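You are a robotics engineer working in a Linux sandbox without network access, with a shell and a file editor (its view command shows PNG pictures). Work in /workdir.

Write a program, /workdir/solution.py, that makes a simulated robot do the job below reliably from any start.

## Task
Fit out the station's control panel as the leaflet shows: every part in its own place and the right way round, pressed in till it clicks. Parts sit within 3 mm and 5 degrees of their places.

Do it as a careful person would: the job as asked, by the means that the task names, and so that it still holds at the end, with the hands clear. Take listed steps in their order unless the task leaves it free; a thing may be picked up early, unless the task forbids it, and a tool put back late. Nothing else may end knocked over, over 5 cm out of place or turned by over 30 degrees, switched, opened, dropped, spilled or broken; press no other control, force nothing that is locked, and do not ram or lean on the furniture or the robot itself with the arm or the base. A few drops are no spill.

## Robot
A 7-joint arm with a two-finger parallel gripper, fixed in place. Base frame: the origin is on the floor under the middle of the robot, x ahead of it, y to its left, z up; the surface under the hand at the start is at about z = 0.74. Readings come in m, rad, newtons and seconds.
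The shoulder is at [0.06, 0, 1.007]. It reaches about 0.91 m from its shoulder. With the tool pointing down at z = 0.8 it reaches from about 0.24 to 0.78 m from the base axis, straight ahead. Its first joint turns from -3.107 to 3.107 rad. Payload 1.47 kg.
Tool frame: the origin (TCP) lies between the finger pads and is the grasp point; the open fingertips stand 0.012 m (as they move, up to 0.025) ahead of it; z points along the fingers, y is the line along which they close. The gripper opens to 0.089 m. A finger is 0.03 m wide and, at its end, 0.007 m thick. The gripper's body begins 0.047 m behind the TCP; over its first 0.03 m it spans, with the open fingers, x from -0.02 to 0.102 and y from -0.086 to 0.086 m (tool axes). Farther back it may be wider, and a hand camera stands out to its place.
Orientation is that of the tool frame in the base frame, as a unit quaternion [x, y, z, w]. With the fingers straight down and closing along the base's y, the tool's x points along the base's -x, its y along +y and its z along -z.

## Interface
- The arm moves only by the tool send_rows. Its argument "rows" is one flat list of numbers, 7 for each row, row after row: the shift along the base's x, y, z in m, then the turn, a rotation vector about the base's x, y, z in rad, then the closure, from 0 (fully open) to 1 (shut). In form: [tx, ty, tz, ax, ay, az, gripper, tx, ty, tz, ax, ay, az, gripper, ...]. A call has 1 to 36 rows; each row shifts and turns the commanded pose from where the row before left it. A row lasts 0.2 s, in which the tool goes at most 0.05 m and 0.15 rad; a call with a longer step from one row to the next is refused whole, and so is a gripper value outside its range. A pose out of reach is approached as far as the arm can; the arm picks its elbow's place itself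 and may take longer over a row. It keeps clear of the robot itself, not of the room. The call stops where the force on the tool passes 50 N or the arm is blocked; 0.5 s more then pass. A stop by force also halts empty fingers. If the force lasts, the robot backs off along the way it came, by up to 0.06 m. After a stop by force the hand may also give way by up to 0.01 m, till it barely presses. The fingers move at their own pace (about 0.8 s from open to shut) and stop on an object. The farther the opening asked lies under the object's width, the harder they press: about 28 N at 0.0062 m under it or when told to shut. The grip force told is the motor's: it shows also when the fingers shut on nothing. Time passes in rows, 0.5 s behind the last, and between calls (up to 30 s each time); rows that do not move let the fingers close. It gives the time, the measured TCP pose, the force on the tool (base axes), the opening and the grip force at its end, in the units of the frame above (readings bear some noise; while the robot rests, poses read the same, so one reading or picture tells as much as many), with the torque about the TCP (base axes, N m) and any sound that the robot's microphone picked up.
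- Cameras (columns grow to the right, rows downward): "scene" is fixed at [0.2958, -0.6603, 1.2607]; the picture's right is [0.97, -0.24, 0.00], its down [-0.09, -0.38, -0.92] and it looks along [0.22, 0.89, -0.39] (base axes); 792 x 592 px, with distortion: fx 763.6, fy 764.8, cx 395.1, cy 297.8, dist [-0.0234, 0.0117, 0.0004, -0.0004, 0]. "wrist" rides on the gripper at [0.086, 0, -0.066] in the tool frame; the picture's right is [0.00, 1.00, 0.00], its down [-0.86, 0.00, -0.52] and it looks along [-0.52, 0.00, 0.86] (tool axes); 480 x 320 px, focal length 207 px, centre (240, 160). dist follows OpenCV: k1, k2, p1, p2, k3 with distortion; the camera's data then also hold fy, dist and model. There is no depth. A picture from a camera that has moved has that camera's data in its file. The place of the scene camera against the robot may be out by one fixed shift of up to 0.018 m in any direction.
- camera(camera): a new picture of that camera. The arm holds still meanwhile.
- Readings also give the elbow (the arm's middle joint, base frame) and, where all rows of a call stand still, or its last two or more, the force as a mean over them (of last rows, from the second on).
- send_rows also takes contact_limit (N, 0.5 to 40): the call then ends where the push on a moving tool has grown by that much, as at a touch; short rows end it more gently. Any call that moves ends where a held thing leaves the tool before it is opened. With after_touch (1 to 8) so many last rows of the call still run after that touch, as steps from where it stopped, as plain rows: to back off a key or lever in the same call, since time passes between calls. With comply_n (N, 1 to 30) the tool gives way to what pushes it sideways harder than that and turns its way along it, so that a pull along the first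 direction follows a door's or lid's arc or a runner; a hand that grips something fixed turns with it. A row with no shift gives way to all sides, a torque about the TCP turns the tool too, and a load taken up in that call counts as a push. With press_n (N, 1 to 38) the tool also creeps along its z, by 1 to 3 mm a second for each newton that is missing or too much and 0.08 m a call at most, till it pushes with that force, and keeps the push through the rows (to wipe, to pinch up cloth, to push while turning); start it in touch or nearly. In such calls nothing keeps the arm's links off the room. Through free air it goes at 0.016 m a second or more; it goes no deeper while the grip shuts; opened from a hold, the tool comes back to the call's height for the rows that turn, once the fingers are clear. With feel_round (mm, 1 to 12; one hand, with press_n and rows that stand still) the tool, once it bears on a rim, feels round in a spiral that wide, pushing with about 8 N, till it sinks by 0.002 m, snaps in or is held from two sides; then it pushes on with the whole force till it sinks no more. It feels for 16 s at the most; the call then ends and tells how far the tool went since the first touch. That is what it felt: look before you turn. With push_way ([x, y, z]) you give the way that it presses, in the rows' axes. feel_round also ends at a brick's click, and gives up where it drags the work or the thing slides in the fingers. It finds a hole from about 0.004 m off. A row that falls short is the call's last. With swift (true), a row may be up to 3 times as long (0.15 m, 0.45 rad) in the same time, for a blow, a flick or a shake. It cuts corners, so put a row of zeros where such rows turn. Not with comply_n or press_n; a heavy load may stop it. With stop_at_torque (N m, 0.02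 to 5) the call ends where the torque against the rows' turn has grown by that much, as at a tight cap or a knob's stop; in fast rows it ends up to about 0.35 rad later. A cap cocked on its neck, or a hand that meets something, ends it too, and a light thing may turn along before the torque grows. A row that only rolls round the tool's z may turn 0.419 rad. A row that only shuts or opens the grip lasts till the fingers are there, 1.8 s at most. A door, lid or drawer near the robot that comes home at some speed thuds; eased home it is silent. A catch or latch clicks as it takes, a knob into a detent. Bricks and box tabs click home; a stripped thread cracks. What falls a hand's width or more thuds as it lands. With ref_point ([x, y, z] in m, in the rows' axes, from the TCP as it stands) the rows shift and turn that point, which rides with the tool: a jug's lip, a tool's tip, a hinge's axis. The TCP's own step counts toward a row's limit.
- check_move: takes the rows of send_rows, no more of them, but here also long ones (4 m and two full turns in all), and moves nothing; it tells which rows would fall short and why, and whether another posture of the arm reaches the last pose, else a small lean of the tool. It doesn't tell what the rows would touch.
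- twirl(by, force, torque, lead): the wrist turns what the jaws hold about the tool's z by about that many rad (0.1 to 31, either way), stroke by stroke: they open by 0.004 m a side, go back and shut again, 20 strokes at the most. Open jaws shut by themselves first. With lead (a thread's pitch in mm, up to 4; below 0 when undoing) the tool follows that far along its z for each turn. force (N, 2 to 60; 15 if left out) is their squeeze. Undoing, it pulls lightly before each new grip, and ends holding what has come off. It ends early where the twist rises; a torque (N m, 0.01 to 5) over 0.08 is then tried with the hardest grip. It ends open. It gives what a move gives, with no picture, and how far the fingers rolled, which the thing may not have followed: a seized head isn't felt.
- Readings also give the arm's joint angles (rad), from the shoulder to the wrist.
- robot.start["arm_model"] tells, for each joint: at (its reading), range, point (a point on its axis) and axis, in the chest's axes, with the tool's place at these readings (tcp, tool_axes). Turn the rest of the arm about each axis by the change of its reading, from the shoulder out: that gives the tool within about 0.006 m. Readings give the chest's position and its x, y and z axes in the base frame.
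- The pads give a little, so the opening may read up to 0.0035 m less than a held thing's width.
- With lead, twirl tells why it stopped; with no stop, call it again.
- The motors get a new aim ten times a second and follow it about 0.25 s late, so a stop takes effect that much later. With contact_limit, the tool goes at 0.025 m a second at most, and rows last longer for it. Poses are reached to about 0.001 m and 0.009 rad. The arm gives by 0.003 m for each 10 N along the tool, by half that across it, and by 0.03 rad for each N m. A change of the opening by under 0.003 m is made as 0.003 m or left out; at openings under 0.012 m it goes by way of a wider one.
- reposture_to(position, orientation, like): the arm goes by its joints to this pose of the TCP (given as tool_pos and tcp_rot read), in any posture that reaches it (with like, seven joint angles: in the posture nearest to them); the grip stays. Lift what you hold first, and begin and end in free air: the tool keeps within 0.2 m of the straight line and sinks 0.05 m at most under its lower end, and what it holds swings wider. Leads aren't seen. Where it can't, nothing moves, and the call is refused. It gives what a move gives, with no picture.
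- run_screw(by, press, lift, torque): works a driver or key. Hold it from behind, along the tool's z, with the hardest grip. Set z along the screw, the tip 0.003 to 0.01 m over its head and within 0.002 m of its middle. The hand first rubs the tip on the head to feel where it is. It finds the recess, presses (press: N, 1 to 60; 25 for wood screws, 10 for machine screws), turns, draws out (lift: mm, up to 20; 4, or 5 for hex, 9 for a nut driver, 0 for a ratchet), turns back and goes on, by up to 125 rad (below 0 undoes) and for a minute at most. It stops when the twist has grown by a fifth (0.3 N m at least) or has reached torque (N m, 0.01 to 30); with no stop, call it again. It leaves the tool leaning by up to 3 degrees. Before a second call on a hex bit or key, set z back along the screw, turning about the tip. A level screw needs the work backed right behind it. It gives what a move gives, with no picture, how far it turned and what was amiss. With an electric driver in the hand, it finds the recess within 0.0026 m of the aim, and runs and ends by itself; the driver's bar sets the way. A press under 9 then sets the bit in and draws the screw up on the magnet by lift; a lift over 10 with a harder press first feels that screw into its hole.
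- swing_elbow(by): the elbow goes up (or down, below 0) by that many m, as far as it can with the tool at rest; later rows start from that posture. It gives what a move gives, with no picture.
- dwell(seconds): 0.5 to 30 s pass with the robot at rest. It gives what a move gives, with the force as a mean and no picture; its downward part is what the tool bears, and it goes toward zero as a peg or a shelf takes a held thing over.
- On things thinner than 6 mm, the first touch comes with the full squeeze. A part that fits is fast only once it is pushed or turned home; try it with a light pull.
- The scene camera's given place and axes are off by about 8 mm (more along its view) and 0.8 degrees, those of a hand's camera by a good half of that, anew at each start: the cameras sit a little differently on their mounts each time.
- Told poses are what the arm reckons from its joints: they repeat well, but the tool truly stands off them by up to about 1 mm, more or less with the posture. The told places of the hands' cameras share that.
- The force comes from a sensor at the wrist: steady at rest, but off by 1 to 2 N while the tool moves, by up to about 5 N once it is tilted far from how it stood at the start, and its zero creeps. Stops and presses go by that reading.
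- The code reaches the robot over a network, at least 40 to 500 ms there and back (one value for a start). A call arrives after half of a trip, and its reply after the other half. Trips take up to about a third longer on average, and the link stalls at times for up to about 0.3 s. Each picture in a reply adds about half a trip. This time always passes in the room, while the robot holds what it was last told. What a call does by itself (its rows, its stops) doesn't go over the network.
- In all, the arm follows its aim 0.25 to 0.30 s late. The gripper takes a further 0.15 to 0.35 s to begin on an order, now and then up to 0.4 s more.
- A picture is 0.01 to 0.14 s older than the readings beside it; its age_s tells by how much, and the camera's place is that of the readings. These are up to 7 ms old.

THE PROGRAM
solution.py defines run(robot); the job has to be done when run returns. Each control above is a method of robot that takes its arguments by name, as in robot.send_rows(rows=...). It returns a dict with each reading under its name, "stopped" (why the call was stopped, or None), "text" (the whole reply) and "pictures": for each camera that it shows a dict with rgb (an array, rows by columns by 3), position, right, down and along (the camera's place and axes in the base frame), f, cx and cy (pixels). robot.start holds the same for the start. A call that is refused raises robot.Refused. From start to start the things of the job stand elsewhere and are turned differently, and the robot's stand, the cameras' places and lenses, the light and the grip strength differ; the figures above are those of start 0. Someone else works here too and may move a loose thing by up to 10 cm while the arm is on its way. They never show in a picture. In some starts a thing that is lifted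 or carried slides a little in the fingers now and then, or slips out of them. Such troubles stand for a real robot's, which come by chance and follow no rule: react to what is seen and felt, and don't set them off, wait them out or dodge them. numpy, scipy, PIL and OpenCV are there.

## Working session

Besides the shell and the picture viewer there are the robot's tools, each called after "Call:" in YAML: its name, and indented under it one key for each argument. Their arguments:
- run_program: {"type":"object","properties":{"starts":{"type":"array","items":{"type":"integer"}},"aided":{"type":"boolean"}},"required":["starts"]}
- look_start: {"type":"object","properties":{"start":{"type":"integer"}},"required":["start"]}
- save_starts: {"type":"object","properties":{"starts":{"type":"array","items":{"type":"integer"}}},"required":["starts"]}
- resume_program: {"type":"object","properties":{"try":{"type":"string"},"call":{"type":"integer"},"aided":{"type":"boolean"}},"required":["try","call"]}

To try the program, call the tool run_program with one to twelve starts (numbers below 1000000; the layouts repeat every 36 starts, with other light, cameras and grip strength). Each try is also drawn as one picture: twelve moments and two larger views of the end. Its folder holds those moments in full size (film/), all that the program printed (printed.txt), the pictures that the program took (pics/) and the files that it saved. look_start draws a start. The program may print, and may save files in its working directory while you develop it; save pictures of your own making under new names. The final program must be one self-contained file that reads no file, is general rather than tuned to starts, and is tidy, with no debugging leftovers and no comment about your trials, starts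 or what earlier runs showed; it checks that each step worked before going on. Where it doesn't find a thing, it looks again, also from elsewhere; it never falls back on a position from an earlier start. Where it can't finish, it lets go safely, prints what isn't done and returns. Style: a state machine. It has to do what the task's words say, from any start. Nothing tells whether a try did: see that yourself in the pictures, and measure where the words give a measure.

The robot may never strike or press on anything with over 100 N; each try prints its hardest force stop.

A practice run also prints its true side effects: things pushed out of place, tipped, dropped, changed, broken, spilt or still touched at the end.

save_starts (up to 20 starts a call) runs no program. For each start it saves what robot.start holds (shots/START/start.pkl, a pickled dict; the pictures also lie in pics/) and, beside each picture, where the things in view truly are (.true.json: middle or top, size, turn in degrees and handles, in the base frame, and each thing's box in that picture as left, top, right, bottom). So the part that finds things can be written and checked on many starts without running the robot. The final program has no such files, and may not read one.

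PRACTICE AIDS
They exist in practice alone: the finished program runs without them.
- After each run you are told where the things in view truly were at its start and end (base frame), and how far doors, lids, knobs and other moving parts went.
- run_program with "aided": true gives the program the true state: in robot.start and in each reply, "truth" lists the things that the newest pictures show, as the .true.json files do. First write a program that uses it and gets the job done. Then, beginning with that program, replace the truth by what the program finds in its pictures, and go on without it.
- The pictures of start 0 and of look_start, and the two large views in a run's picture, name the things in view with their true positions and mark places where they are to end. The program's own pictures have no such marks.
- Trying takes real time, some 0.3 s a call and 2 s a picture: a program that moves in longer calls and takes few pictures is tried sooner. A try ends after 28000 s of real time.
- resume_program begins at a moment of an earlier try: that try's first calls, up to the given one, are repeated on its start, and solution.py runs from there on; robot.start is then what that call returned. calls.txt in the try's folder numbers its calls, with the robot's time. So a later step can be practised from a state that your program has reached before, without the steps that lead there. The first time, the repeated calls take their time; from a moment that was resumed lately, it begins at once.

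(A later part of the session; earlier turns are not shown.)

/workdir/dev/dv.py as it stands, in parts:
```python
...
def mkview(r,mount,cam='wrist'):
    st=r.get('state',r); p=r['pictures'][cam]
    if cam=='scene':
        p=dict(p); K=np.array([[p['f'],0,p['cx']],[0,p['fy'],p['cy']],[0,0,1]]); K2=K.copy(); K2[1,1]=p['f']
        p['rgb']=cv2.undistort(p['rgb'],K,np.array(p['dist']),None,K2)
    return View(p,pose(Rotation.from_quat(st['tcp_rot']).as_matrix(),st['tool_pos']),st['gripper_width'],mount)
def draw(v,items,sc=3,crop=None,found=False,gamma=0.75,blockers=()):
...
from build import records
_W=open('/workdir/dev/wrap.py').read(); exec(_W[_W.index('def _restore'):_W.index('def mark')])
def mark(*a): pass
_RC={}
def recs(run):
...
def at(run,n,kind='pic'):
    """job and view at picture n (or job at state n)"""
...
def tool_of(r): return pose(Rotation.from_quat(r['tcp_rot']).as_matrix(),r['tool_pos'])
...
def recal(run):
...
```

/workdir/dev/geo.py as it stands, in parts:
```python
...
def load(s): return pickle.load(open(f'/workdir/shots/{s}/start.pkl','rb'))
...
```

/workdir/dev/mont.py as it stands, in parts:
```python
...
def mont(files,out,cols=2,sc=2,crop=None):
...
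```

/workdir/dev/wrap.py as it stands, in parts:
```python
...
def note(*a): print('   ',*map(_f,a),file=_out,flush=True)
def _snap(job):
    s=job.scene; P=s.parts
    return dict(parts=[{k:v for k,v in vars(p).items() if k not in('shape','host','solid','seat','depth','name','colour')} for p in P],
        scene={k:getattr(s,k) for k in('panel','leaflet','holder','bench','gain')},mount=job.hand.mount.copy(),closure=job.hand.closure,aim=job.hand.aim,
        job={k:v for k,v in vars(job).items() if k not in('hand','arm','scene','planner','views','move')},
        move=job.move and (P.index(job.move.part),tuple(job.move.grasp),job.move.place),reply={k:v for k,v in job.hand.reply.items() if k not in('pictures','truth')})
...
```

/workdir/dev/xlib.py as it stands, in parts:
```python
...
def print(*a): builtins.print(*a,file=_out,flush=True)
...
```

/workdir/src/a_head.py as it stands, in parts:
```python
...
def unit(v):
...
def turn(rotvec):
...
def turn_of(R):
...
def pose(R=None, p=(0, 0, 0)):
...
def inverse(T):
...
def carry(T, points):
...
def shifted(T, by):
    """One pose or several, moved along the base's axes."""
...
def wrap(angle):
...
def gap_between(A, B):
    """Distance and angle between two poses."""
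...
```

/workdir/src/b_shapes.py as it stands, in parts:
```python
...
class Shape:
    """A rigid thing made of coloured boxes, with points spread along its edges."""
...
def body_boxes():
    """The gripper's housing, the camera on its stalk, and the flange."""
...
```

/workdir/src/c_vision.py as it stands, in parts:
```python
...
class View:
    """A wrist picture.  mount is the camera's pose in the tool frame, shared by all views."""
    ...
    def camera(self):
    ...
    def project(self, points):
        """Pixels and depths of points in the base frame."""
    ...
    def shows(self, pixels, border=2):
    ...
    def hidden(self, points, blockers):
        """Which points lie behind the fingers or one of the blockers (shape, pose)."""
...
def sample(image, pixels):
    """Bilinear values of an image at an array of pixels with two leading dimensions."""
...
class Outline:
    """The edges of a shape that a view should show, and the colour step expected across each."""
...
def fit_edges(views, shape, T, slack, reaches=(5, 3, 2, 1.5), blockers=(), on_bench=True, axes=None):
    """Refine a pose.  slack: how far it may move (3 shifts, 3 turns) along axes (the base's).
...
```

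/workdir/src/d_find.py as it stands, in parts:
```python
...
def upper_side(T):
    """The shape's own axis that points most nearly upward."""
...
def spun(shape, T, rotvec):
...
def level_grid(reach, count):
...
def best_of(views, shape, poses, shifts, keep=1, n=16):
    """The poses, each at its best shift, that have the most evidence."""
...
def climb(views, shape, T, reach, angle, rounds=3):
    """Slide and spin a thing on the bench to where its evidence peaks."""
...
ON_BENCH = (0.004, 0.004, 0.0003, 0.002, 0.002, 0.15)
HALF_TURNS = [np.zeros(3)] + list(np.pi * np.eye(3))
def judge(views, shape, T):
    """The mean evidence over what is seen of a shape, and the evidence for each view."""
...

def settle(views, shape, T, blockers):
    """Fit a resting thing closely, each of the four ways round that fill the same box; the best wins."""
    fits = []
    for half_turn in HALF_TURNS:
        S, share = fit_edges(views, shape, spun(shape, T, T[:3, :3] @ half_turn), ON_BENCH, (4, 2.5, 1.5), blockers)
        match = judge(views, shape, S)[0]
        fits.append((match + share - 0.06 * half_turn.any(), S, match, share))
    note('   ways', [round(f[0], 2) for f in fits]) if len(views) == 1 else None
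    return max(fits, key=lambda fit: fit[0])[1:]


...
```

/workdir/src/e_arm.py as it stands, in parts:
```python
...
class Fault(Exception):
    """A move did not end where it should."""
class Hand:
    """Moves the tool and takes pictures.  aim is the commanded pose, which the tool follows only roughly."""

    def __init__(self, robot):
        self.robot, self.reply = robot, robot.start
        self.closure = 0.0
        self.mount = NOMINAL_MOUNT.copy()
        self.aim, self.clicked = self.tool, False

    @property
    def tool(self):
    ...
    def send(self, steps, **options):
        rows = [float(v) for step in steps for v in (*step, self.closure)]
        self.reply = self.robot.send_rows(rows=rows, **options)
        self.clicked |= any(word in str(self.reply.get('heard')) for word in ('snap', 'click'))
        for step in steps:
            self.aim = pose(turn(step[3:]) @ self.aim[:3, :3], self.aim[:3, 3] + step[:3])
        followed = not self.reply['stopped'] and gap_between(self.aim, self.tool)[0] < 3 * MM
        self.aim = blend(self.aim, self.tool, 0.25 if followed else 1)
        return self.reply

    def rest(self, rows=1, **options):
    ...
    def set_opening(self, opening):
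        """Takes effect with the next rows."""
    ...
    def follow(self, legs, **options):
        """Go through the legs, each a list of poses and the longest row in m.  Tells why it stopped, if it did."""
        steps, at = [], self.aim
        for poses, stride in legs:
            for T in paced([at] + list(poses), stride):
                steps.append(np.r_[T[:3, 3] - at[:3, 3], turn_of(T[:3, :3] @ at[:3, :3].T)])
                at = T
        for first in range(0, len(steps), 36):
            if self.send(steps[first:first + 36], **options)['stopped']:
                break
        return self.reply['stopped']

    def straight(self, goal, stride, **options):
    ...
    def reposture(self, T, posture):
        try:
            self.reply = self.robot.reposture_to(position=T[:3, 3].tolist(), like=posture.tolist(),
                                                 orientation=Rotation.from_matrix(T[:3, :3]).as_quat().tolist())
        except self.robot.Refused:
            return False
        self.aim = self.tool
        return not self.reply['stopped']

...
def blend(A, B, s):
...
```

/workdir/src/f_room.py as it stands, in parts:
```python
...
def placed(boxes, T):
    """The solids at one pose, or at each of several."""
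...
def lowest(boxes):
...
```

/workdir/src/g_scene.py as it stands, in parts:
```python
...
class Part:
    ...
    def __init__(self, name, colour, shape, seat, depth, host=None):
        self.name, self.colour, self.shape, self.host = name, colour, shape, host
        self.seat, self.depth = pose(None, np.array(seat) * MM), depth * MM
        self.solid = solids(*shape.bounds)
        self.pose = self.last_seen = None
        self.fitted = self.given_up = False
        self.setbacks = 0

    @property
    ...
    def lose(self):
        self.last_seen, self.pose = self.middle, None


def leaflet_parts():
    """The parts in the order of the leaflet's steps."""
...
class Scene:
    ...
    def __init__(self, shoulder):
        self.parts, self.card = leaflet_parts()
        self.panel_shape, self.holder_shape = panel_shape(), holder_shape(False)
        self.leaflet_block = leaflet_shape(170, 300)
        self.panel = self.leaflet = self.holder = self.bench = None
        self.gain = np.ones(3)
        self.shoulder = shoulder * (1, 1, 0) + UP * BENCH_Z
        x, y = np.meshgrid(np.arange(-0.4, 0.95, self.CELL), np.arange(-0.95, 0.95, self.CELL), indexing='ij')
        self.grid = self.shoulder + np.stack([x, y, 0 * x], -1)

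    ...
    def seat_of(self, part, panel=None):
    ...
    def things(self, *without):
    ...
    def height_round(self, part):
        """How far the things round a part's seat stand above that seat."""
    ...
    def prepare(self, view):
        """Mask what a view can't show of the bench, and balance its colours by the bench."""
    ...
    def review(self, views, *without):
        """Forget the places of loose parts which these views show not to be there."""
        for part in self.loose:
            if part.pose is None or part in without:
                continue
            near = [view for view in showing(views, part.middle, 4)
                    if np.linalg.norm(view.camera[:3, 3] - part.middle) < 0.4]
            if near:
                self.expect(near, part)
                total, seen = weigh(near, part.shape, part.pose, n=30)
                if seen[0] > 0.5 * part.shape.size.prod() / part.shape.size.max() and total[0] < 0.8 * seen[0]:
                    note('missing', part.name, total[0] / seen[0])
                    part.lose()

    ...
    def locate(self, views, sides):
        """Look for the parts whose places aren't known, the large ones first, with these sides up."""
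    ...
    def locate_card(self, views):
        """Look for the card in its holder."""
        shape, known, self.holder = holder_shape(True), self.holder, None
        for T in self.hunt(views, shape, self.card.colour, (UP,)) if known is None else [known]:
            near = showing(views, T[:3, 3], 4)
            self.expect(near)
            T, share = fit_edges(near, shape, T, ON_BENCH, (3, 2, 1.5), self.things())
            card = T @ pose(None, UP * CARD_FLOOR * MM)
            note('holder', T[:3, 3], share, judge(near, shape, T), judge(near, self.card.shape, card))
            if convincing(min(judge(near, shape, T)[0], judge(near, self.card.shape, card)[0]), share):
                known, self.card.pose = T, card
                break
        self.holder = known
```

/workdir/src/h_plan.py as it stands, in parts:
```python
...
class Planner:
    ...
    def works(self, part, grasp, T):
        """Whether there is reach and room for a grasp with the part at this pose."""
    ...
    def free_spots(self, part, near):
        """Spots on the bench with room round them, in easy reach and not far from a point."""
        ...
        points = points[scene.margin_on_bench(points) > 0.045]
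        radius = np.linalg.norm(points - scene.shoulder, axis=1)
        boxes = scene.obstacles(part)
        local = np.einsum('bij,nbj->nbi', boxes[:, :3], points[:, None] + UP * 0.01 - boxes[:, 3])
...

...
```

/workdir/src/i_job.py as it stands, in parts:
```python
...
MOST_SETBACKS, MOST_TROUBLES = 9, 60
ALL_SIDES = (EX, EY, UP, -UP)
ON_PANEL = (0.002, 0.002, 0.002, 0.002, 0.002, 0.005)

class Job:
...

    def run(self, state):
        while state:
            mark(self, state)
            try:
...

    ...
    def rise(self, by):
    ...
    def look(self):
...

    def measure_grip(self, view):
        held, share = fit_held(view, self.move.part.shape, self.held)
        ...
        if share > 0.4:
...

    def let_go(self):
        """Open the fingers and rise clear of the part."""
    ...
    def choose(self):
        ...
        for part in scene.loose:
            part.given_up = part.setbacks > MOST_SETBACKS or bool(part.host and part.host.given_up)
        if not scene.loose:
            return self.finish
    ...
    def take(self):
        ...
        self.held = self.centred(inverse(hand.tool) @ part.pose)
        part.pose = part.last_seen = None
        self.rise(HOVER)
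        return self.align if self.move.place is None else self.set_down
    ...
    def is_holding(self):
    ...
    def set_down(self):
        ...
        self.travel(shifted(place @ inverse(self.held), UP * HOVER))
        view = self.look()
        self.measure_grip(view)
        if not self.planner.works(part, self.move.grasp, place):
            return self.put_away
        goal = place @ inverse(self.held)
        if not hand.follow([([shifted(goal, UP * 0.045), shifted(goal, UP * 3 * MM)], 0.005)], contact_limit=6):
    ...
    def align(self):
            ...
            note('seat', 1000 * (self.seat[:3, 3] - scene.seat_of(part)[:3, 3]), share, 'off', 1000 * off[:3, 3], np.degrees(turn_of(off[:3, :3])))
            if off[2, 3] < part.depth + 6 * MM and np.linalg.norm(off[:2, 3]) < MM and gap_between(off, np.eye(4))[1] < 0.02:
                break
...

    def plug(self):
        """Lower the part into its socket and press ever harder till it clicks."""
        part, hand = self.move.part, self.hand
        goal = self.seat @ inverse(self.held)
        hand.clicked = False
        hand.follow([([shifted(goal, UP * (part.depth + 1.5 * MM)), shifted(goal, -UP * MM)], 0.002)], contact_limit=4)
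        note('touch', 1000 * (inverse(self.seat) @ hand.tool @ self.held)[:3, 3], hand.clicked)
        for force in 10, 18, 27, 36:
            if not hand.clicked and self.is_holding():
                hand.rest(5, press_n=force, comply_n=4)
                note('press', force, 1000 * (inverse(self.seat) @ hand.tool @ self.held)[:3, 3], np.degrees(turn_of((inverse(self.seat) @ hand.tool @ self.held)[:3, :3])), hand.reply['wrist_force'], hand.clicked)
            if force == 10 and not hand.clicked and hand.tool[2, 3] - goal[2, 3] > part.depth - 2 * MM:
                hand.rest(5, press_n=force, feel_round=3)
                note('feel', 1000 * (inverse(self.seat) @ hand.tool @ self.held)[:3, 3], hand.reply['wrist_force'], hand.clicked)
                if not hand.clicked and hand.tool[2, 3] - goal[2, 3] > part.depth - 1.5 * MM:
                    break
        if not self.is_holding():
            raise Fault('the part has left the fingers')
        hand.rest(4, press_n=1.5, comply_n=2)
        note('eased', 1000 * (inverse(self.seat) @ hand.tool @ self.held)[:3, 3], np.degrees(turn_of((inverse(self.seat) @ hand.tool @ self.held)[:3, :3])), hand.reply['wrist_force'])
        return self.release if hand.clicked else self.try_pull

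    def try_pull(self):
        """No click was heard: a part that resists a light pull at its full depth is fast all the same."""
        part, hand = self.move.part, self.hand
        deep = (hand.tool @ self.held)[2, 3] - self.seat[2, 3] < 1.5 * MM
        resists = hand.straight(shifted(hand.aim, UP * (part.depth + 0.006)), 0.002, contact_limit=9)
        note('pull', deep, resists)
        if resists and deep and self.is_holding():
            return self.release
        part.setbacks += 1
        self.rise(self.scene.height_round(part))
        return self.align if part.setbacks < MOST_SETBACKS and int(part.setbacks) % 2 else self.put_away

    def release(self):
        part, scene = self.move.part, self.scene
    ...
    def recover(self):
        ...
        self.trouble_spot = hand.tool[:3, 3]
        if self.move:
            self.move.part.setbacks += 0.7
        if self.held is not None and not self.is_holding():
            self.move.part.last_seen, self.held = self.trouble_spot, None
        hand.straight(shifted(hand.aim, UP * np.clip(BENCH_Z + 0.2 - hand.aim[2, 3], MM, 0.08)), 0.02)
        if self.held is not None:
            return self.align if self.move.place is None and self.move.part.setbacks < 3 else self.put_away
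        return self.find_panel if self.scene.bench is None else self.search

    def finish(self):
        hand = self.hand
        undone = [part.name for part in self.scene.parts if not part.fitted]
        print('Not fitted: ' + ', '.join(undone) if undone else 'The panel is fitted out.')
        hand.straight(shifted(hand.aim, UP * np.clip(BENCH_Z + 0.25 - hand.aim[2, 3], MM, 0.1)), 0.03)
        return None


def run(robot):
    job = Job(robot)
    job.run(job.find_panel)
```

View /workdir/v/a.png

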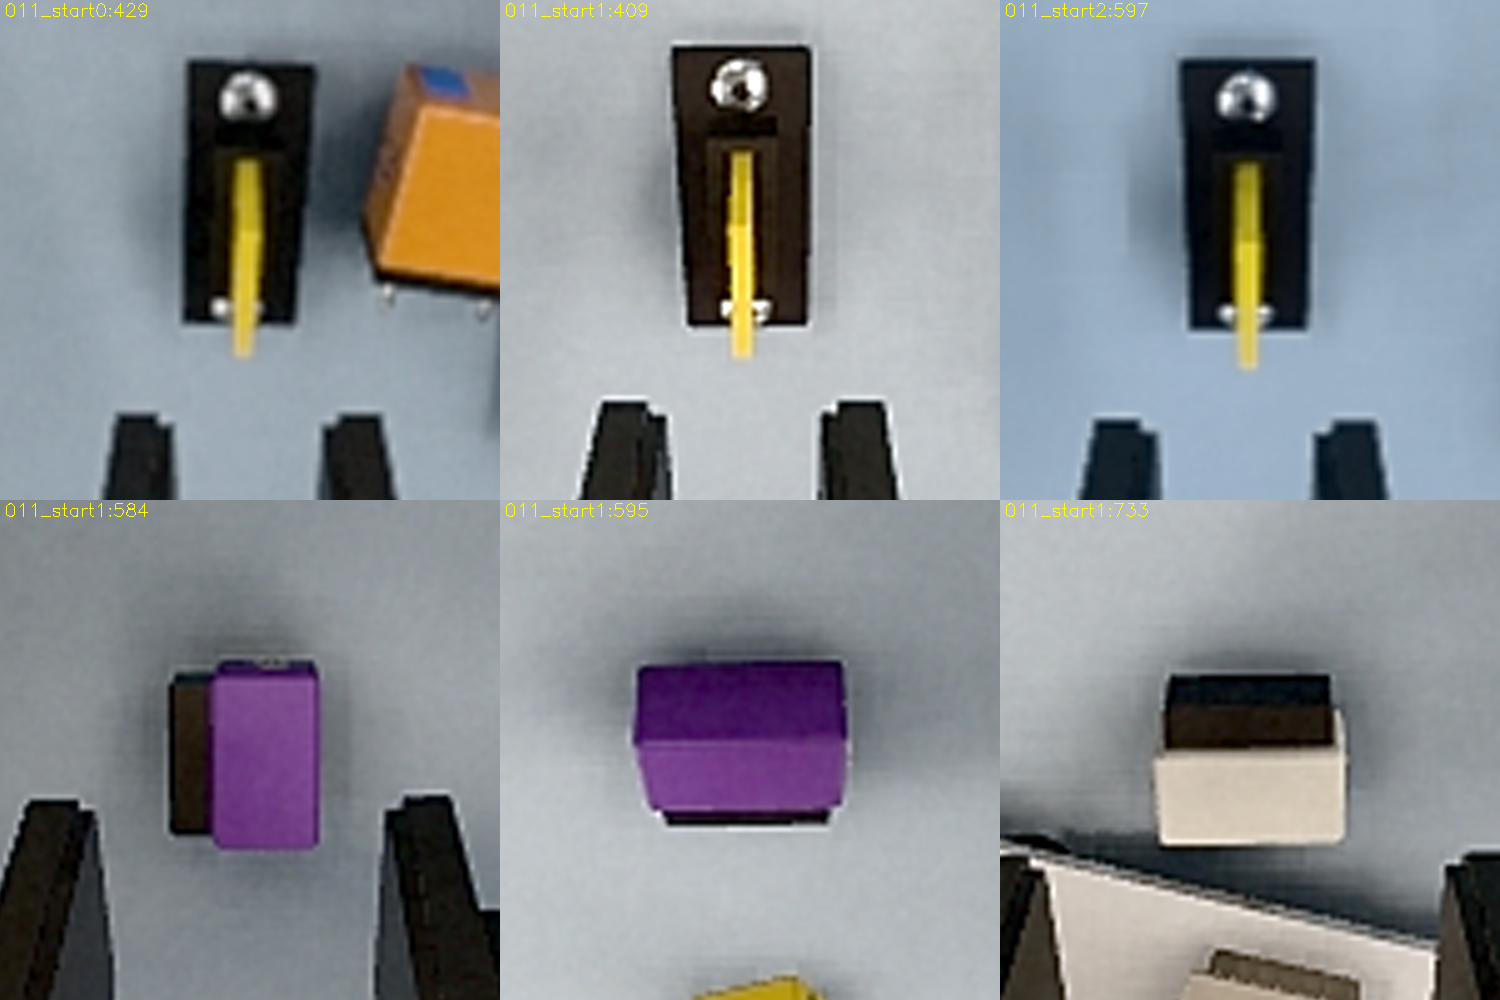

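```bash
cd /workdir && ls pics runs/002_start1/pics runs/004_start0/pics runs/005_start0/pics | head -70 | paste -sd' '; ls -la v
```

```text
pics:  runs/002_start1/pics: 000_scene.json 000_scene.png 000_wrist.json 000_wrist.png  runs/004_start0/pics: 000_scene.json 000_scene.png 000_wrist.json 000_wrist.png 003_wrist.json 003_wrist.png 005_wrist.json 005_wrist.png 007_wrist.json 007_wrist.png 009_wrist.json 009_wrist.png 012_wrist.json 012_wrist.png 014_wrist.json 014_wrist.png 016_wrist.json 016_wrist.png 018_wrist.json 018_wrist.png 020_wrist.json 020_wrist.png 023_wrist.json 023_wrist.png 025_wrist.json 025_wrist.png 029_wrist.json 029_wrist.png 031_wrist.json 031_wrist.png 033_wrist.json 033_wrist.png 035_wrist.json 035_wrist.png 037_wrist.json 037_wrist.png 040_wrist.json 040_wrist.png 042_wrist.json 042_wrist.png 043_scene.json 043_scene.png  runs/005_start0/pics: 000_scene.json 000_scene.png 000_wrist.json 000_wrist.png 002_wrist.json 002_wrist.png 005_wrist.json 005_wrist.png 007_wrist.json 007_wrist.png 009_wrist.json 009_wrist.png 011_wrist.json 011_wrist.png 014_wrist.json 014_wrist.png 016_wrist.json
total 29256
drwxr-xr-x 2 agent agent    4096 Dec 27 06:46 .
drwxr-xr-x 9 agent agent    4096 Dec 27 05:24 ..
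-rw-r--r-- 1 agent agent 1282477 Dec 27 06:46 a.png
-rw-r--r-- 1 agent agent 3572145 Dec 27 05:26 b.png
-rw-r--r-- 1 agent agent 2604800 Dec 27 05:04 sc0.png
-rw-r--r-- 1 agent agent 2961544 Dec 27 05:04 sc1.png
-rw-r--r-- 1 agent agent 2754106 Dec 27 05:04 sc2.png
-rw-r--r-- 1 agent agent 2634495 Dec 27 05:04 sc3.png
-rw-r--r-- 1 agent agent 2898061 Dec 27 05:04 sc4.png
-rw-r--r-- 1 agent agent 2928456 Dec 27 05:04 sc5.png
-rw-r--r-- 1 agent agent 2490562 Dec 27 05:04 sc6.png
-rw-r--r-- 1 agent agent 2983485 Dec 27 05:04 sc7.png
-rw-r--r-- 1 agent agent 2810825 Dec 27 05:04 sc8.png
```

```bash
cd /workdir && rm -f v/a.png && cat > dev/t21.py <<'E'
from dv import *
best=[]
for run in ['011_start0','011_start1','011_start2']:
    for r in recs(run):
        if r[0]=='pic' and r[3]['scene']['leaflet'] is not None:
            L=r[3]['scene']['leaflet']; v=View(r[2]['wrist'],tool_of(r[3]['reply']),0.05,recal(run)[0])
            px,d=v.project(carry(L,np.array([[x,0,z] for x in np.linspace(-.2,.2,9) for z in np.linspace(0.02,0.28,7)])))
            best.append(((v.shows(px)&(d>0.05)).mean(),run,r[1]))
print(sorted(best)[-3:])
st=pickle.load(open('shots/5/start.pkl','rb'))
ims=[]
for k in (0,3):
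    st=pickle.load(open(f'shots/{k}/start.pkl','rb')); v=mkview(st,np.eye(4),'scene'); p=st['pictures']['scene']
    v.tool=pose(np.array([p['right'],p['down'],p['along']]).T,p['position']); L=[r for r in recs(f'011_start{k}') if r[0]=='state'][-1][3]['scene']['leaflet']
    x,z=np.meshgrid(np.linspace(-.23,.23,920),np.linspace(0.32,-0.01,660)); ims.append(sample(v.raw,v.project(carry(L,np.stack([x,0*x,z],-1)))[0])[...,::-1].astype(np.uint8))
mont(ims,'v/a.png',2,1)
E
python dev/t21.py; ls start0 start0/pics
```

```text
[(np.float64(0.9365079365079365), '011_start2', 42), (np.float64(0.9365079365079365), '011_start2', 62), (np.float64(0.9365079365079365), '011_start2', 208)]
start0:
pics

start0/pics:
000_scene.json
000_scene.png
000_wrist.json
000_wrist.pngTraceback (most recent call last):
  File "/workdir/dev/t21.py", line 15, in <module>
    x,z=np.meshgrid(np.linspace(-.23,.23,920),np.linspace(0.32,-0.01,660)); ims.append(sample(v.raw,v.project(carry(L,np.stack([x,0*x,z],-1)))[0])[...,::-1].astype(np.uint8))
                                                                                                              ~~~~~^^^^^^^^^^^^^^^^^^^^^^^^^^
  File "/workdir/src/a_head.py", line 48, in carry
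    return points @ T[:3, :3].T + T[:3, 3]
                    ~^^^^^^^^
TypeError: 'NoneType' object is not subscriptable
```

View /workdir/v/a.png

```text
The path /workdir/v/a.png does not exist. Please provide a valid path.
```

```bash
cd /workdir && grep -h '  survey' runs/011*/out.txt; cat > dev/t21.py <<'E'
from dv import *
ims=[]
for n in (42,208):
    job,v=at('011_start2',n); L=job.scene.leaflet
    x,z=np.meshgrid(np.linspace(-.23,.23,920),np.linspace(0.32,-0.01,660)); ims.append(cv2.remap(v.raw,v.project(carry(L,np.stack([x,0*x,z],-1)))[0].astype(np.float32),None,cv2.INTER_CUBIC).clip(0,255)[...,::-1].astype(np.uint8))
mont(ims,'v/a.png',2,1)
E
python dev/t21.py
```

```text
    survey 0.84 None
    survey 0.87 [0.012 0.188 0.005]
    survey 0.84 [-0.041 0.167 0.005]
    survey 0.85 [-0.158 0.182 0.005]
```

View /workdir/v/a.png

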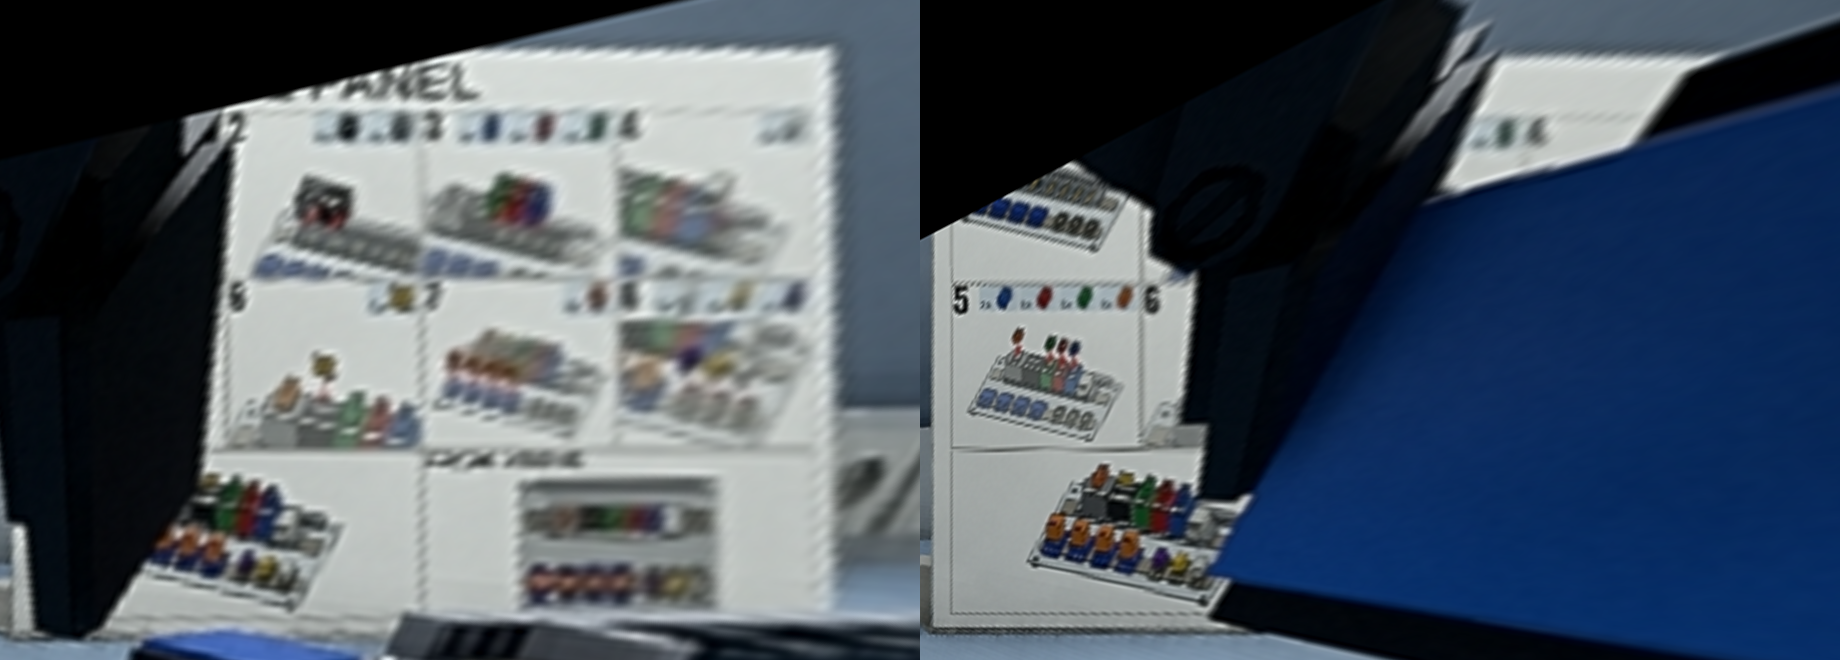

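```bash
cd /workdir && rm -f v/a.png; cat > dev/t22.py <<'E'
from dv import *
ims=[]
for run in ['011_start0','011_start1','011_start2']:
  for k in (15,16,17):
    for s in (-1,1):
        best=[]
        for r in recs(run):
            if r[0]!='pic' or r[1]<28: continue
            d=r[3]['parts'][k]; T=d['pose']
            if T is None or (run=='011_start1' and k==16 and r[1]>690): continue
            v=View(r[2]['wrist'],tool_of(r[3]['reply']),r[3]['reply']['gripper_width'],recal(run)[0]); c=carry(T,np.array([0,s*.015,.016])); e=v.camera[:3,3]-c
            px,dep=v.project(c)
            if v.shows(px,12) and dep>0.03:
                oth=[(p.shape,q['pose']) for j,(p,q) in enumerate(zip(PARTS,r[3]['parts'])) if q['pose'] is not None and j!=k] if 'PARTS' in globals() else []
                PARTS=globals().get('PARTS') or leaflet_parts()[0]
                if not v.hidden(c[None],oth+[(Shape(body_boxes(),50),v.tool)][:0])[0]: best.append((s*unit(e)@T[:3,1]/(dep*dep),r[1],v,T))
        best.sort(key=lambda b:-b[0]); _,n,v,T=best[0]
        x,z=np.meshgrid(np.linspace(-.013,.013,200)*-s,np.linspace(0.031,0.001,230))
        im=cv2.remap(v.raw,v.project(carry(T,np.stack([x,0*x+s*.015,z],-1)))[0].astype(np.float32),None,cv2.INTER_CUBIC).clip(0,255)[...,::-1].astype(np.uint8).copy()
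        cv2.putText(im,f'{run[-1]}:{n} y{s:+d}',(4,16),0,0.5,(0,0,255),1); ims.append(im)
mont(ims,'v/a.png',6,1)
E
python dev/t22.py
```

```text
(no output)
```

View /workdir/v/a.png

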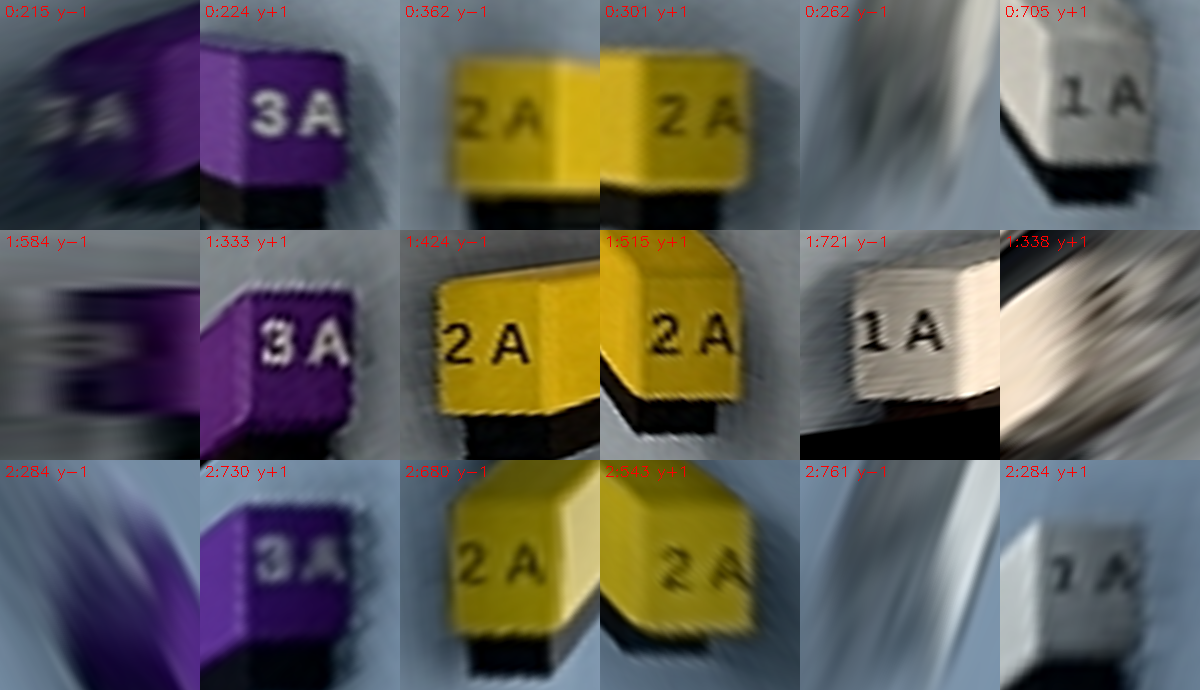

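```bash
cd /workdir && cat > dev/ed.py <<'E'
def sub(f,a,b):
    f='/workdir/src/'+f if '/' not in f else f
    s=open(f).read(); assert s.count(a)==1,(f,s.count(a),a[:80]); open(f,'w').write(s.replace(a,b))
def between(f,a,z,b):
    """replace from a up to (not including) z; z=None: to the end"""
    f='/workdir/src/'+f; s=open(f).read(); assert s.count(a)==1,(f,s.count(a),a); i=s.index(a); j=len(s) if z is None else s.index(z,i+1); open(f,'w').write(s[:i]+b+s[j:])
E
python - <<'E'
import sys; sys.path.insert(0,'dev')
from ed import *
sub('e_arm.py','self.aim, self.clicked = self.tool, False','self.aim, self.readings, self.clicked = self.tool, 1, False')
sub('e_arm.py','''        followed = not self.reply['stopped'] and gap_between(self.aim, self.tool)[0] < 3 * MM
        self.aim = blend(self.aim, self.tool, 0.25 if followed else 1)
''','''        if self.reply['stopped'] or 'press_n' in options or gap_between(self.aim, self.tool)[0] > 3 * MM:
            self.aim, self.readings = self.tool, 0
        elif np.any(steps):
            self.readings = min(self.readings + 1, 8)
            self.aim = blend(self.aim, self.tool, 1 / self.readings)
''')
sub('e_arm.py','''        for first in range(0, len(steps), 36):''','''        steps += [np.zeros(6)] * 2
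        for first in range(0, len(steps), 36):''')
sub('e_arm.py','''        self.aim = self.tool
        return not self.reply['stopped']''','''        self.aim, self.readings = self.tool, 0
        return not self.reply['stopped'] and not self.rest(2)['stopped']''')
sub('e_arm.py','aim is the commanded pose, which the tool follows only roughly.','aim is the commanded pose, averaged from the scattering readings.')
between('d_find.py','def settle(',None,'''Fit = namedtuple('Fit', 'pose match share')
CLEAR_SHARE = 0.72


def fit_resting(views, shape, T, blockers):
    T, share = fit_edges(views, shape, T, ON_BENCH, (4, 2.5, 1.5), blockers)
    return Fit(T, judge(views, shape, T)[0], share)


def settle(views, shape, T, blockers):
    """Fit a resting thing each of the four ways round that fill the same box; in doubt, the given way wins."""
    fits = [fit_resting(views, shape, spun(shape, T, T[:3, :3] @ half_turn), blockers) for half_turn in HALF_TURNS]
    note('   ways', [round(f.share, 2) for f in fits]) if len(views) == 1 and max(f.share for f in fits[1:]) > fits[0].share else None
    return max(fits, key=lambda fit: fit.share + 0.1 * fit.match + 0.05 * (fit is fits[0])
               + 0.04 * (fit.pose[2, :3] @ T[2, :3] > 0))


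def convincing(match, share):
    return (match > 1.0 and match + 2 * share > 2.3) or (match > 0.3 and share > CLEAR_SHARE)


def recognise(views, shape, T, blockers):
    """Settle a thing; where the fit is doubtful, also try it slid about and spun by quarter turns."""
    fits = [settle(views, shape, T, blockers)]
    for quarter in 0, 2, 1, 3:
        if fits[-1].share > CLEAR_SHARE:
            break
        S = climb(views, shape, spun(shape, T, UP * quarter * np.pi / 2), 0.009, 0.15, rounds=4)
        fits.append(settle(views, shape, S, blockers))
    return max(fits, key=lambda fit: fit.share + 0.25 * fit.match + 0.05 * (fit is fits[0]))


IN_HAND = (0.0003, 0.0002, 0.002, 0.005, 0.04, 0.005)


def find_slide(view, shape, held):
    """A held thing's new pose in the tool frame if the picture shows that it has slid, else None."""
    T, closing = view.tool @ held, view.tool[:3, 1]
    level = unit(np.cross(closing, UP))
    axes = np.array([level, closing, np.cross(level, closing)]).T

    def fit(S):
        return fit_edges([view], shape, S, IN_HAND, (4, 2.5, 1.5, 1.5), on_bench=False, axes=axes)

    fits = [fit(shifted(T, -UP * by)) for by in (0, 0.004, 0.008)]
    if max(share for _, share in fits) < 0.55:
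        shifts = level_grid(0.014, 15) @ axes[:, [0, 2, 1]].T
        poses = [spun(shape, T, closing * a) for a in np.radians(np.arange(-36, 37, 4))]
        fits += [fit(S) for S in best_of([view], shape, poses, shifts, 6, 24)]
    S, share = max(fits, key=lambda f: f[1] + 0.08 * (f is fits[0]))
    points = Outline(view, shape, S).points
    if share < 0.4 or not len(points):
        return None
    moved = np.linalg.norm(view.project(carry(S, points))[0] - view.project(carry(T, points))[0], axis=1).mean()
    note('grip', moved, 1000 * (carry(S, shape.middle) - carry(T, shape.middle)) @ axes, np.degrees(turn_of(S[:3, :3] @ T[:3, :3].T) @ closing), [round(f[1], 2) for f in fits], 'SLID' * (moved > 2.2))
    return inverse(view.tool) @ S if moved > 2.2 else None
''')
sub('g_scene.py','''        self.pose = self.last_seen = None
        self.fitted = self.given_up = False
        self.setbacks = 0
''','''        self.pose = self.last_seen = self.former_pose = None
        self.fitted = self.given_up = False
        self.setbacks = self.misses = 0
''')
sub('g_scene.py','''        self.last_seen, self.pose = self.middle, None
''','''        self.last_seen, self.former_pose, self.pose = self.middle, self.pose, None

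    def give_up(self):
        """Leave the part alone from now on; its last known place stays one to keep clear of."""
        self.given_up = True
        if self.pose is None:
            self.pose = self.former_pose
''')
sub('g_scene.py','''        self.gain = np.ones(3)
''','''        self.gain, self.shunned = np.ones(3), []
''')
sub('g_scene.py','''                if seen[0] > 0.5 * part.shape.size.prod() / part.shape.size.max() and total[0] < 0.8 * seen[0]:
''','''                doubtful = seen[0] > 0.5 * part.shape.size.prod() / part.shape.size.max() and total[0] < 0.8 * seen[0]
                if doubtful and fit_resting(near, part.shape, part.pose, self.things(part)).share < 0.6:
''')
sub('g_scene.py','''            card = T @ pose(None, UP * CARD_FLOOR * MM)
''','''            if T[:3, 0] @ self.panel[:3, 0] < 0:
                T = T @ pose(turn(UP * np.pi))
            card = T @ pose(None, UP * CARD_FLOOR * MM)
''')
sub('h_plan.py','''        radius = np.linalg.norm(points - scene.shoulder, axis=1)
''','''        for spot in scene.shunned[-4:]:
            points = points[np.linalg.norm((points - spot)[:, :2], axis=1) > 0.08]
        radius = np.linalg.norm(points - scene.shoulder, axis=1)
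''')
sub('i_job.py','ON_PANEL = (0.002, 0.002, 0.002, 0.002, 0.002, 0.005)','ON_PANEL = (0.002, 0.002, 0.0002, 0.0005, 0.0005, 0.003)\nTRIAL_SHIFTS = (0, -1.1 * MM, 1.1 * MM)')
between('i_job.py','    def measure_grip(','    def let_go(','''    def check_grip(self, view):
        """Allow for a slide of the part in the fingers, and tell whether there was one."""
        held = find_slide(view, self.move.part.shape, self.held)
        if held is not None:
            self.held = held
            self.move = self.move._replace(grasp=self.move.grasp._replace(tool=inverse(held)))
        return held is not None

''')
sub('i_job.py','''            part.given_up = part.setbacks > MOST_SETBACKS or bool(part.host and part.host.given_up)
''','''            if part.setbacks > MOST_SETBACKS or (part.host and part.host.given_up):
                part.give_up()
''')
sub('i_job.py','''        view = self.look()
        self.measure_grip(view)
        if not self.planner.works(part, self.move.grasp, place):
            return self.put_away
''','''        if self.check_grip(self.look()) and not self.planner.works(part, self.move.grasp, place):
            return self.put_away
''')
sub('i_job.py','''            self.measure_grip(view)
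            if abs(self.held[2, 2]) < np.cos(0.1) or not self.planner.works(part, self.move.grasp, scene.seat_of(part)):
''','''            self.check_grip(view)
            if abs(self.held[2, 2]) < np.cos(0.1) or not self.planner.works(part, self.move.grasp, scene.seat_of(part)):
''')
sub('i_job.py','if off[2, 3] < part.depth + 6 * MM and np.linalg.norm(off[:2, 3]) < MM and gap_between(off, np.eye(4))[1] < 0.02:','if off[2, 3] < part.depth + 6 * MM and np.linalg.norm(off[:2, 3]) < 1.5 * MM:')
between('i_job.py','    def plug(','    def release(','''    def plug(self):
        """Lower the part into its socket and press ever harder till it clicks, unless it stands on the rim."""
        part, hand = self.move.part, self.hand
        goal = self.seat @ pose(None, EX * TRIAL_SHIFTS[part.misses % 3]) @ inverse(self.held)
        hand.clicked, heights = False, [np.inf]
        hand.follow([([shifted(goal, UP * (part.depth + 1.5 * MM)), shifted(goal, -UP * MM)], 0.002)], contact_limit=4)
        note('touch', 1000 * (inverse(self.seat) @ hand.tool @ self.held)[:3, 3], hand.clicked)
        for force in 10, 18, 27, 36:
            if hand.clicked or not self.is_holding():
                break
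            hand.rest(5, press_n=force, comply_n=4)
            note('press', force, 1000 * (inverse(self.seat) @ hand.tool @ self.held)[:3, 3], np.degrees(turn_of((inverse(self.seat) @ hand.tool @ self.held)[:3, :3])), hand.reply['wrist_force'], hand.clicked)
            heights.append(hand.tool[2, 3] - goal[2, 3])
            if heights[-1] > max(heights[-2] - 0.5 * MM, 2.5 * MM):
                break
        if not self.is_holding():
            raise Fault('the part has left the fingers')
        hand.rest(4, press_n=1.5, comply_n=2)
        note('eased', 1000 * (inverse(self.seat) @ hand.tool @ self.held)[:3, 3], np.degrees(turn_of((inverse(self.seat) @ hand.tool @ self.held)[:3, :3])), hand.reply['wrist_force'])
        return self.release if hand.clicked else self.try_pull

    def try_pull(self):
        """No click was heard: a part that resists a light pull at its full depth is fast all the same."""
        part, hand = self.move.part, self.hand
        deep = (hand.tool @ self.held)[2, 3] - self.seat[2, 3] < 1.5 * MM
        resists = hand.straight(shifted(hand.aim, UP * (part.depth + 0.006)), 0.002, contact_limit=9)
        note('pull', deep, resists)
        if resists and deep and self.is_holding():
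            return self.release
        part.setbacks, part.misses = part.setbacks + 0.7, part.misses + 1
        self.rise(self.scene.height_round(part))
        again = part.misses % 2 or part is self.scene.card
        return self.align if again and part.setbacks < MOST_SETBACKS else self.put_away

''')
sub('i_job.py','''        if self.move:
            self.move.part.setbacks += 0.7
        if self.held is not None and not self.is_holding():
            self.move.part.last_seen, self.held = self.trouble_spot, None
''','''        if self.move:
            self.move.part.setbacks += 0.7
        if self.held is not None and not self.is_holding():
            self.move.part.last_seen, self.held = self.trouble_spot, None
        elif self.held is not None and self.move.place is not None:
            self.scene.shunned.append(self.move.place[:3, 3])
''')
sub('i_job.py','''        part.pose = part.last_seen = None
''','''        part.pose = part.last_seen = part.former_pose = None
''')
between('i_job.py','    def finish(','\n\ndef run(','''    def finish(self):
        """Lower whatever is still held till it touches and let go of it, then take the hand clear."""
        hand = self.hand
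        undone = [part.name for part in self.scene.parts if not part.fitted]
        print('Not fitted: ' + ', '.join(undone) if undone else 'The panel is fitted out.')
        if self.held is not None:
            height = lowest(placed(self.move.part.solid, hand.tool @ self.held)) - BENCH_Z
            hand.straight(shifted(hand.aim, -UP * (height + MM)), 0.004, contact_limit=4)
            hand.set_opening(self.move.grasp.opening)
            hand.rest()
        hand.straight(shifted(hand.aim, UP * np.clip(BENCH_Z + 0.25 - hand.aim[2, 3], MM, 0.15)), 0.03)
        return None
''')
sub('/workdir/dev/wrap.py',"for k in('panel','leaflet','holder','bench','gain')}","for k in('panel','leaflet','holder','bench','gain','shunned')}")
E
cat dev/t11.py
```

```text
from dv import *
import dv
cal=pickle.load(open('dev/cal.pkl','rb'))
for s in map(int,sys.argv[1:]):
    P,mount=cal[s]; sc=pickle.load(open(f'dev/scene{s}.pkl','rb')); out=[]
    dv.note=lambda *a: out.append(f'{a[1][:3]}{a[4]:.1f}/{a[5]:.1f}') if a[0]=='locate' else out.append(f'H{a[2]:.1f},{a[3][0]:.1f},{a[4][0]:.1f}')
    for p in sc.parts: p.pose=None
    sc.holder=None; t=time.time()
    L=pickle.load(open(f'runs/009_start{s}/log.pkl','rb')); V=[sc.prepare(mkview(r,mount)) for t_,r in L]
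    sc.locate(V,(EX,)); pickle.dump(sc,open(f'dev/scene{s}.pkl','wb'))
    tr=json.load(open(f'shots/{s}/pics/000_scene.true.json'))['things']
    bad=[a['name'] for a in tr if not any(p.pose is not None and np.linalg.norm(p.middle-a['centre'])<0.004 and (p.name[:5]==a['name'][:5] or 'terminal' in p.name or 'relay' in p.name) for p in sc.parts)]
    print(s,round(time.time()-t),' '.join(out),[p.name for p in sc.lost],bad)
```

```bash
cd /workdir && cat > dev/survey.py <<'E'
"""replay the first locate of runs and compare with the truth"""
from dv import *
import dv,re
for a in sys.argv[1:]:
  for d in sorted(glob.glob(f'runs/{a}*')):
    run=d[5:]; s=int(re.findall(r'\d+',run)[-1])%36; R=recs(run); n=[r[1] for r in R if r[0]=='state' and r[2]=='choose'][0]
    job=at(run,n,'state'); sc=job.scene; out=[]
    dv.note=lambda *a: out.append(f'{a[1][:3]}{a[4]:.1f}/{a[5]:.2f}') if a[0]=='locate' else None
    for p in sc.parts: p.pose=None
    sc.holder=None; t=time.time()
    V=[sc.prepare(View(r[2]['wrist'],tool_of(r[3]['reply']),0.0888,job.hand.mount)) for r in R if r[0]=='pic' and r[1]<=n]
    sc.locate(V,(EX,))
    tr=json.load(open(f'shots/{s}/pics/000_scene.true.json'))['things']
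    bad=[a['name'] for a in tr if not any(p.pose is not None and np.linalg.norm(p.middle-a['centre'])<0.004 and (p.name[:5]==a['name'][:5] or 'terminal' in p.name or 'relay' in p.name) for p in sc.parts)]
    print(run,round(time.time()-t),' '.join(out),[p.name for p in sc.lost],bad,'flipped:',[p.name for p in sc.parts if p.pose is not None and p is not sc.card and upper_side(p.pose)[0]!=1]); dv._RC.clear()
E
sed -i 's/glob.glob(f.\/workdir\/runs\/{run}\*\/log.pkl.)\[0\]/f"\/workdir\/runs\/{run}\/log.pkl"/' dev/build.py; grep -n 'log.pkl' dev/build.py; python dev/survey.py 011; python dev/build.py dev
```

```text
5:    f=open(f"/workdir/runs/{run}/log.pkl",'rb')
011_start0 13 pro2.5/0.78 pow2.1/0.86 inp2.7/0.92 out2.6/0.84 ana2.6/0.88 end2.5/0.85 rel2.5/0.81 rel2.5/0.84 rel2.7/0.70 rel2.3/0.81 ter2.6/0.77 ter2.8/0.85 ter2.6/0.82 ter2.9/0.91 pur2.4/0.87 yel2.5/0.89 ['white fuse carrier'] [] flipped: []
011_start1 12 pro2.4/0.88 pow2.5/0.91 inp2.8/0.86 out2.8/0.91 ana2.8/0.90 end2.6/0.90 rel2.4/0.83 rel2.5/0.83 rel2.4/0.88 rel2.5/0.90 ter2.6/0.89 ter3.0/0.93 ter2.8/0.90 ter2.7/0.87 pur2.7/0.97 yel2.6/0.92 whi2.1/0.71 [] [] flipped: []
011_start2 12 pro2.3/0.86 pow1.9/0.87 inp2.4/0.86 out2.7/0.86 ana2.5/0.83 end2.3/0.78 rel2.4/0.86 rel2.3/0.79 rel2.5/0.87 rel2.5/0.83 ter2.6/0.87 ter2.5/0.81 ter2.8/0.82 ter2.7/0.88 pur2.4/0.89 yel2.4/0.89 whi2.1/0.88 [] [] flipped: []
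011_start3 13 pro1.8/0.76 pow1.8/0.91 inp2.7/0.91 out2.5/0.85 ana2.6/0.88 end2.4/0.88 rel2.5/0.87 rel2.5/0.80 rel2.5/0.84 rel2.1/0.81 ter2.9/0.92 ter2.7/0.85 ter2.6/0.85 ter2.7/0.94 pur2.5/0.85 yel2.6/0.92 whi2.2/0.89 [] [] flipped: ['processor module']
```

```bash
cd /workdir && ls && wc -l src/* solution.py && ls runs
```

```text
dev
pics
runs
shots
solution.py
src
start0
tools_a.py
v
    70 src/a_head.py
   201 src/b_shapes.py
   260 src/c_vision.py
   178 src/d_find.py
   162 src/e_arm.py
    83 src/f_room.py
   233 src/g_scene.py
   188 src/h_plan.py
   358 src/i_job.py
  1780 solution.py
  3513 total
002_start1
004_start0
005_start0
006_start0
007_start0
008_start0
009_start0
009_start15
009_start18
009_start3
009_start6
009_start9
010_start0
011_start0
011_start1
011_start2
011_start3
012_start0
013_start1
```

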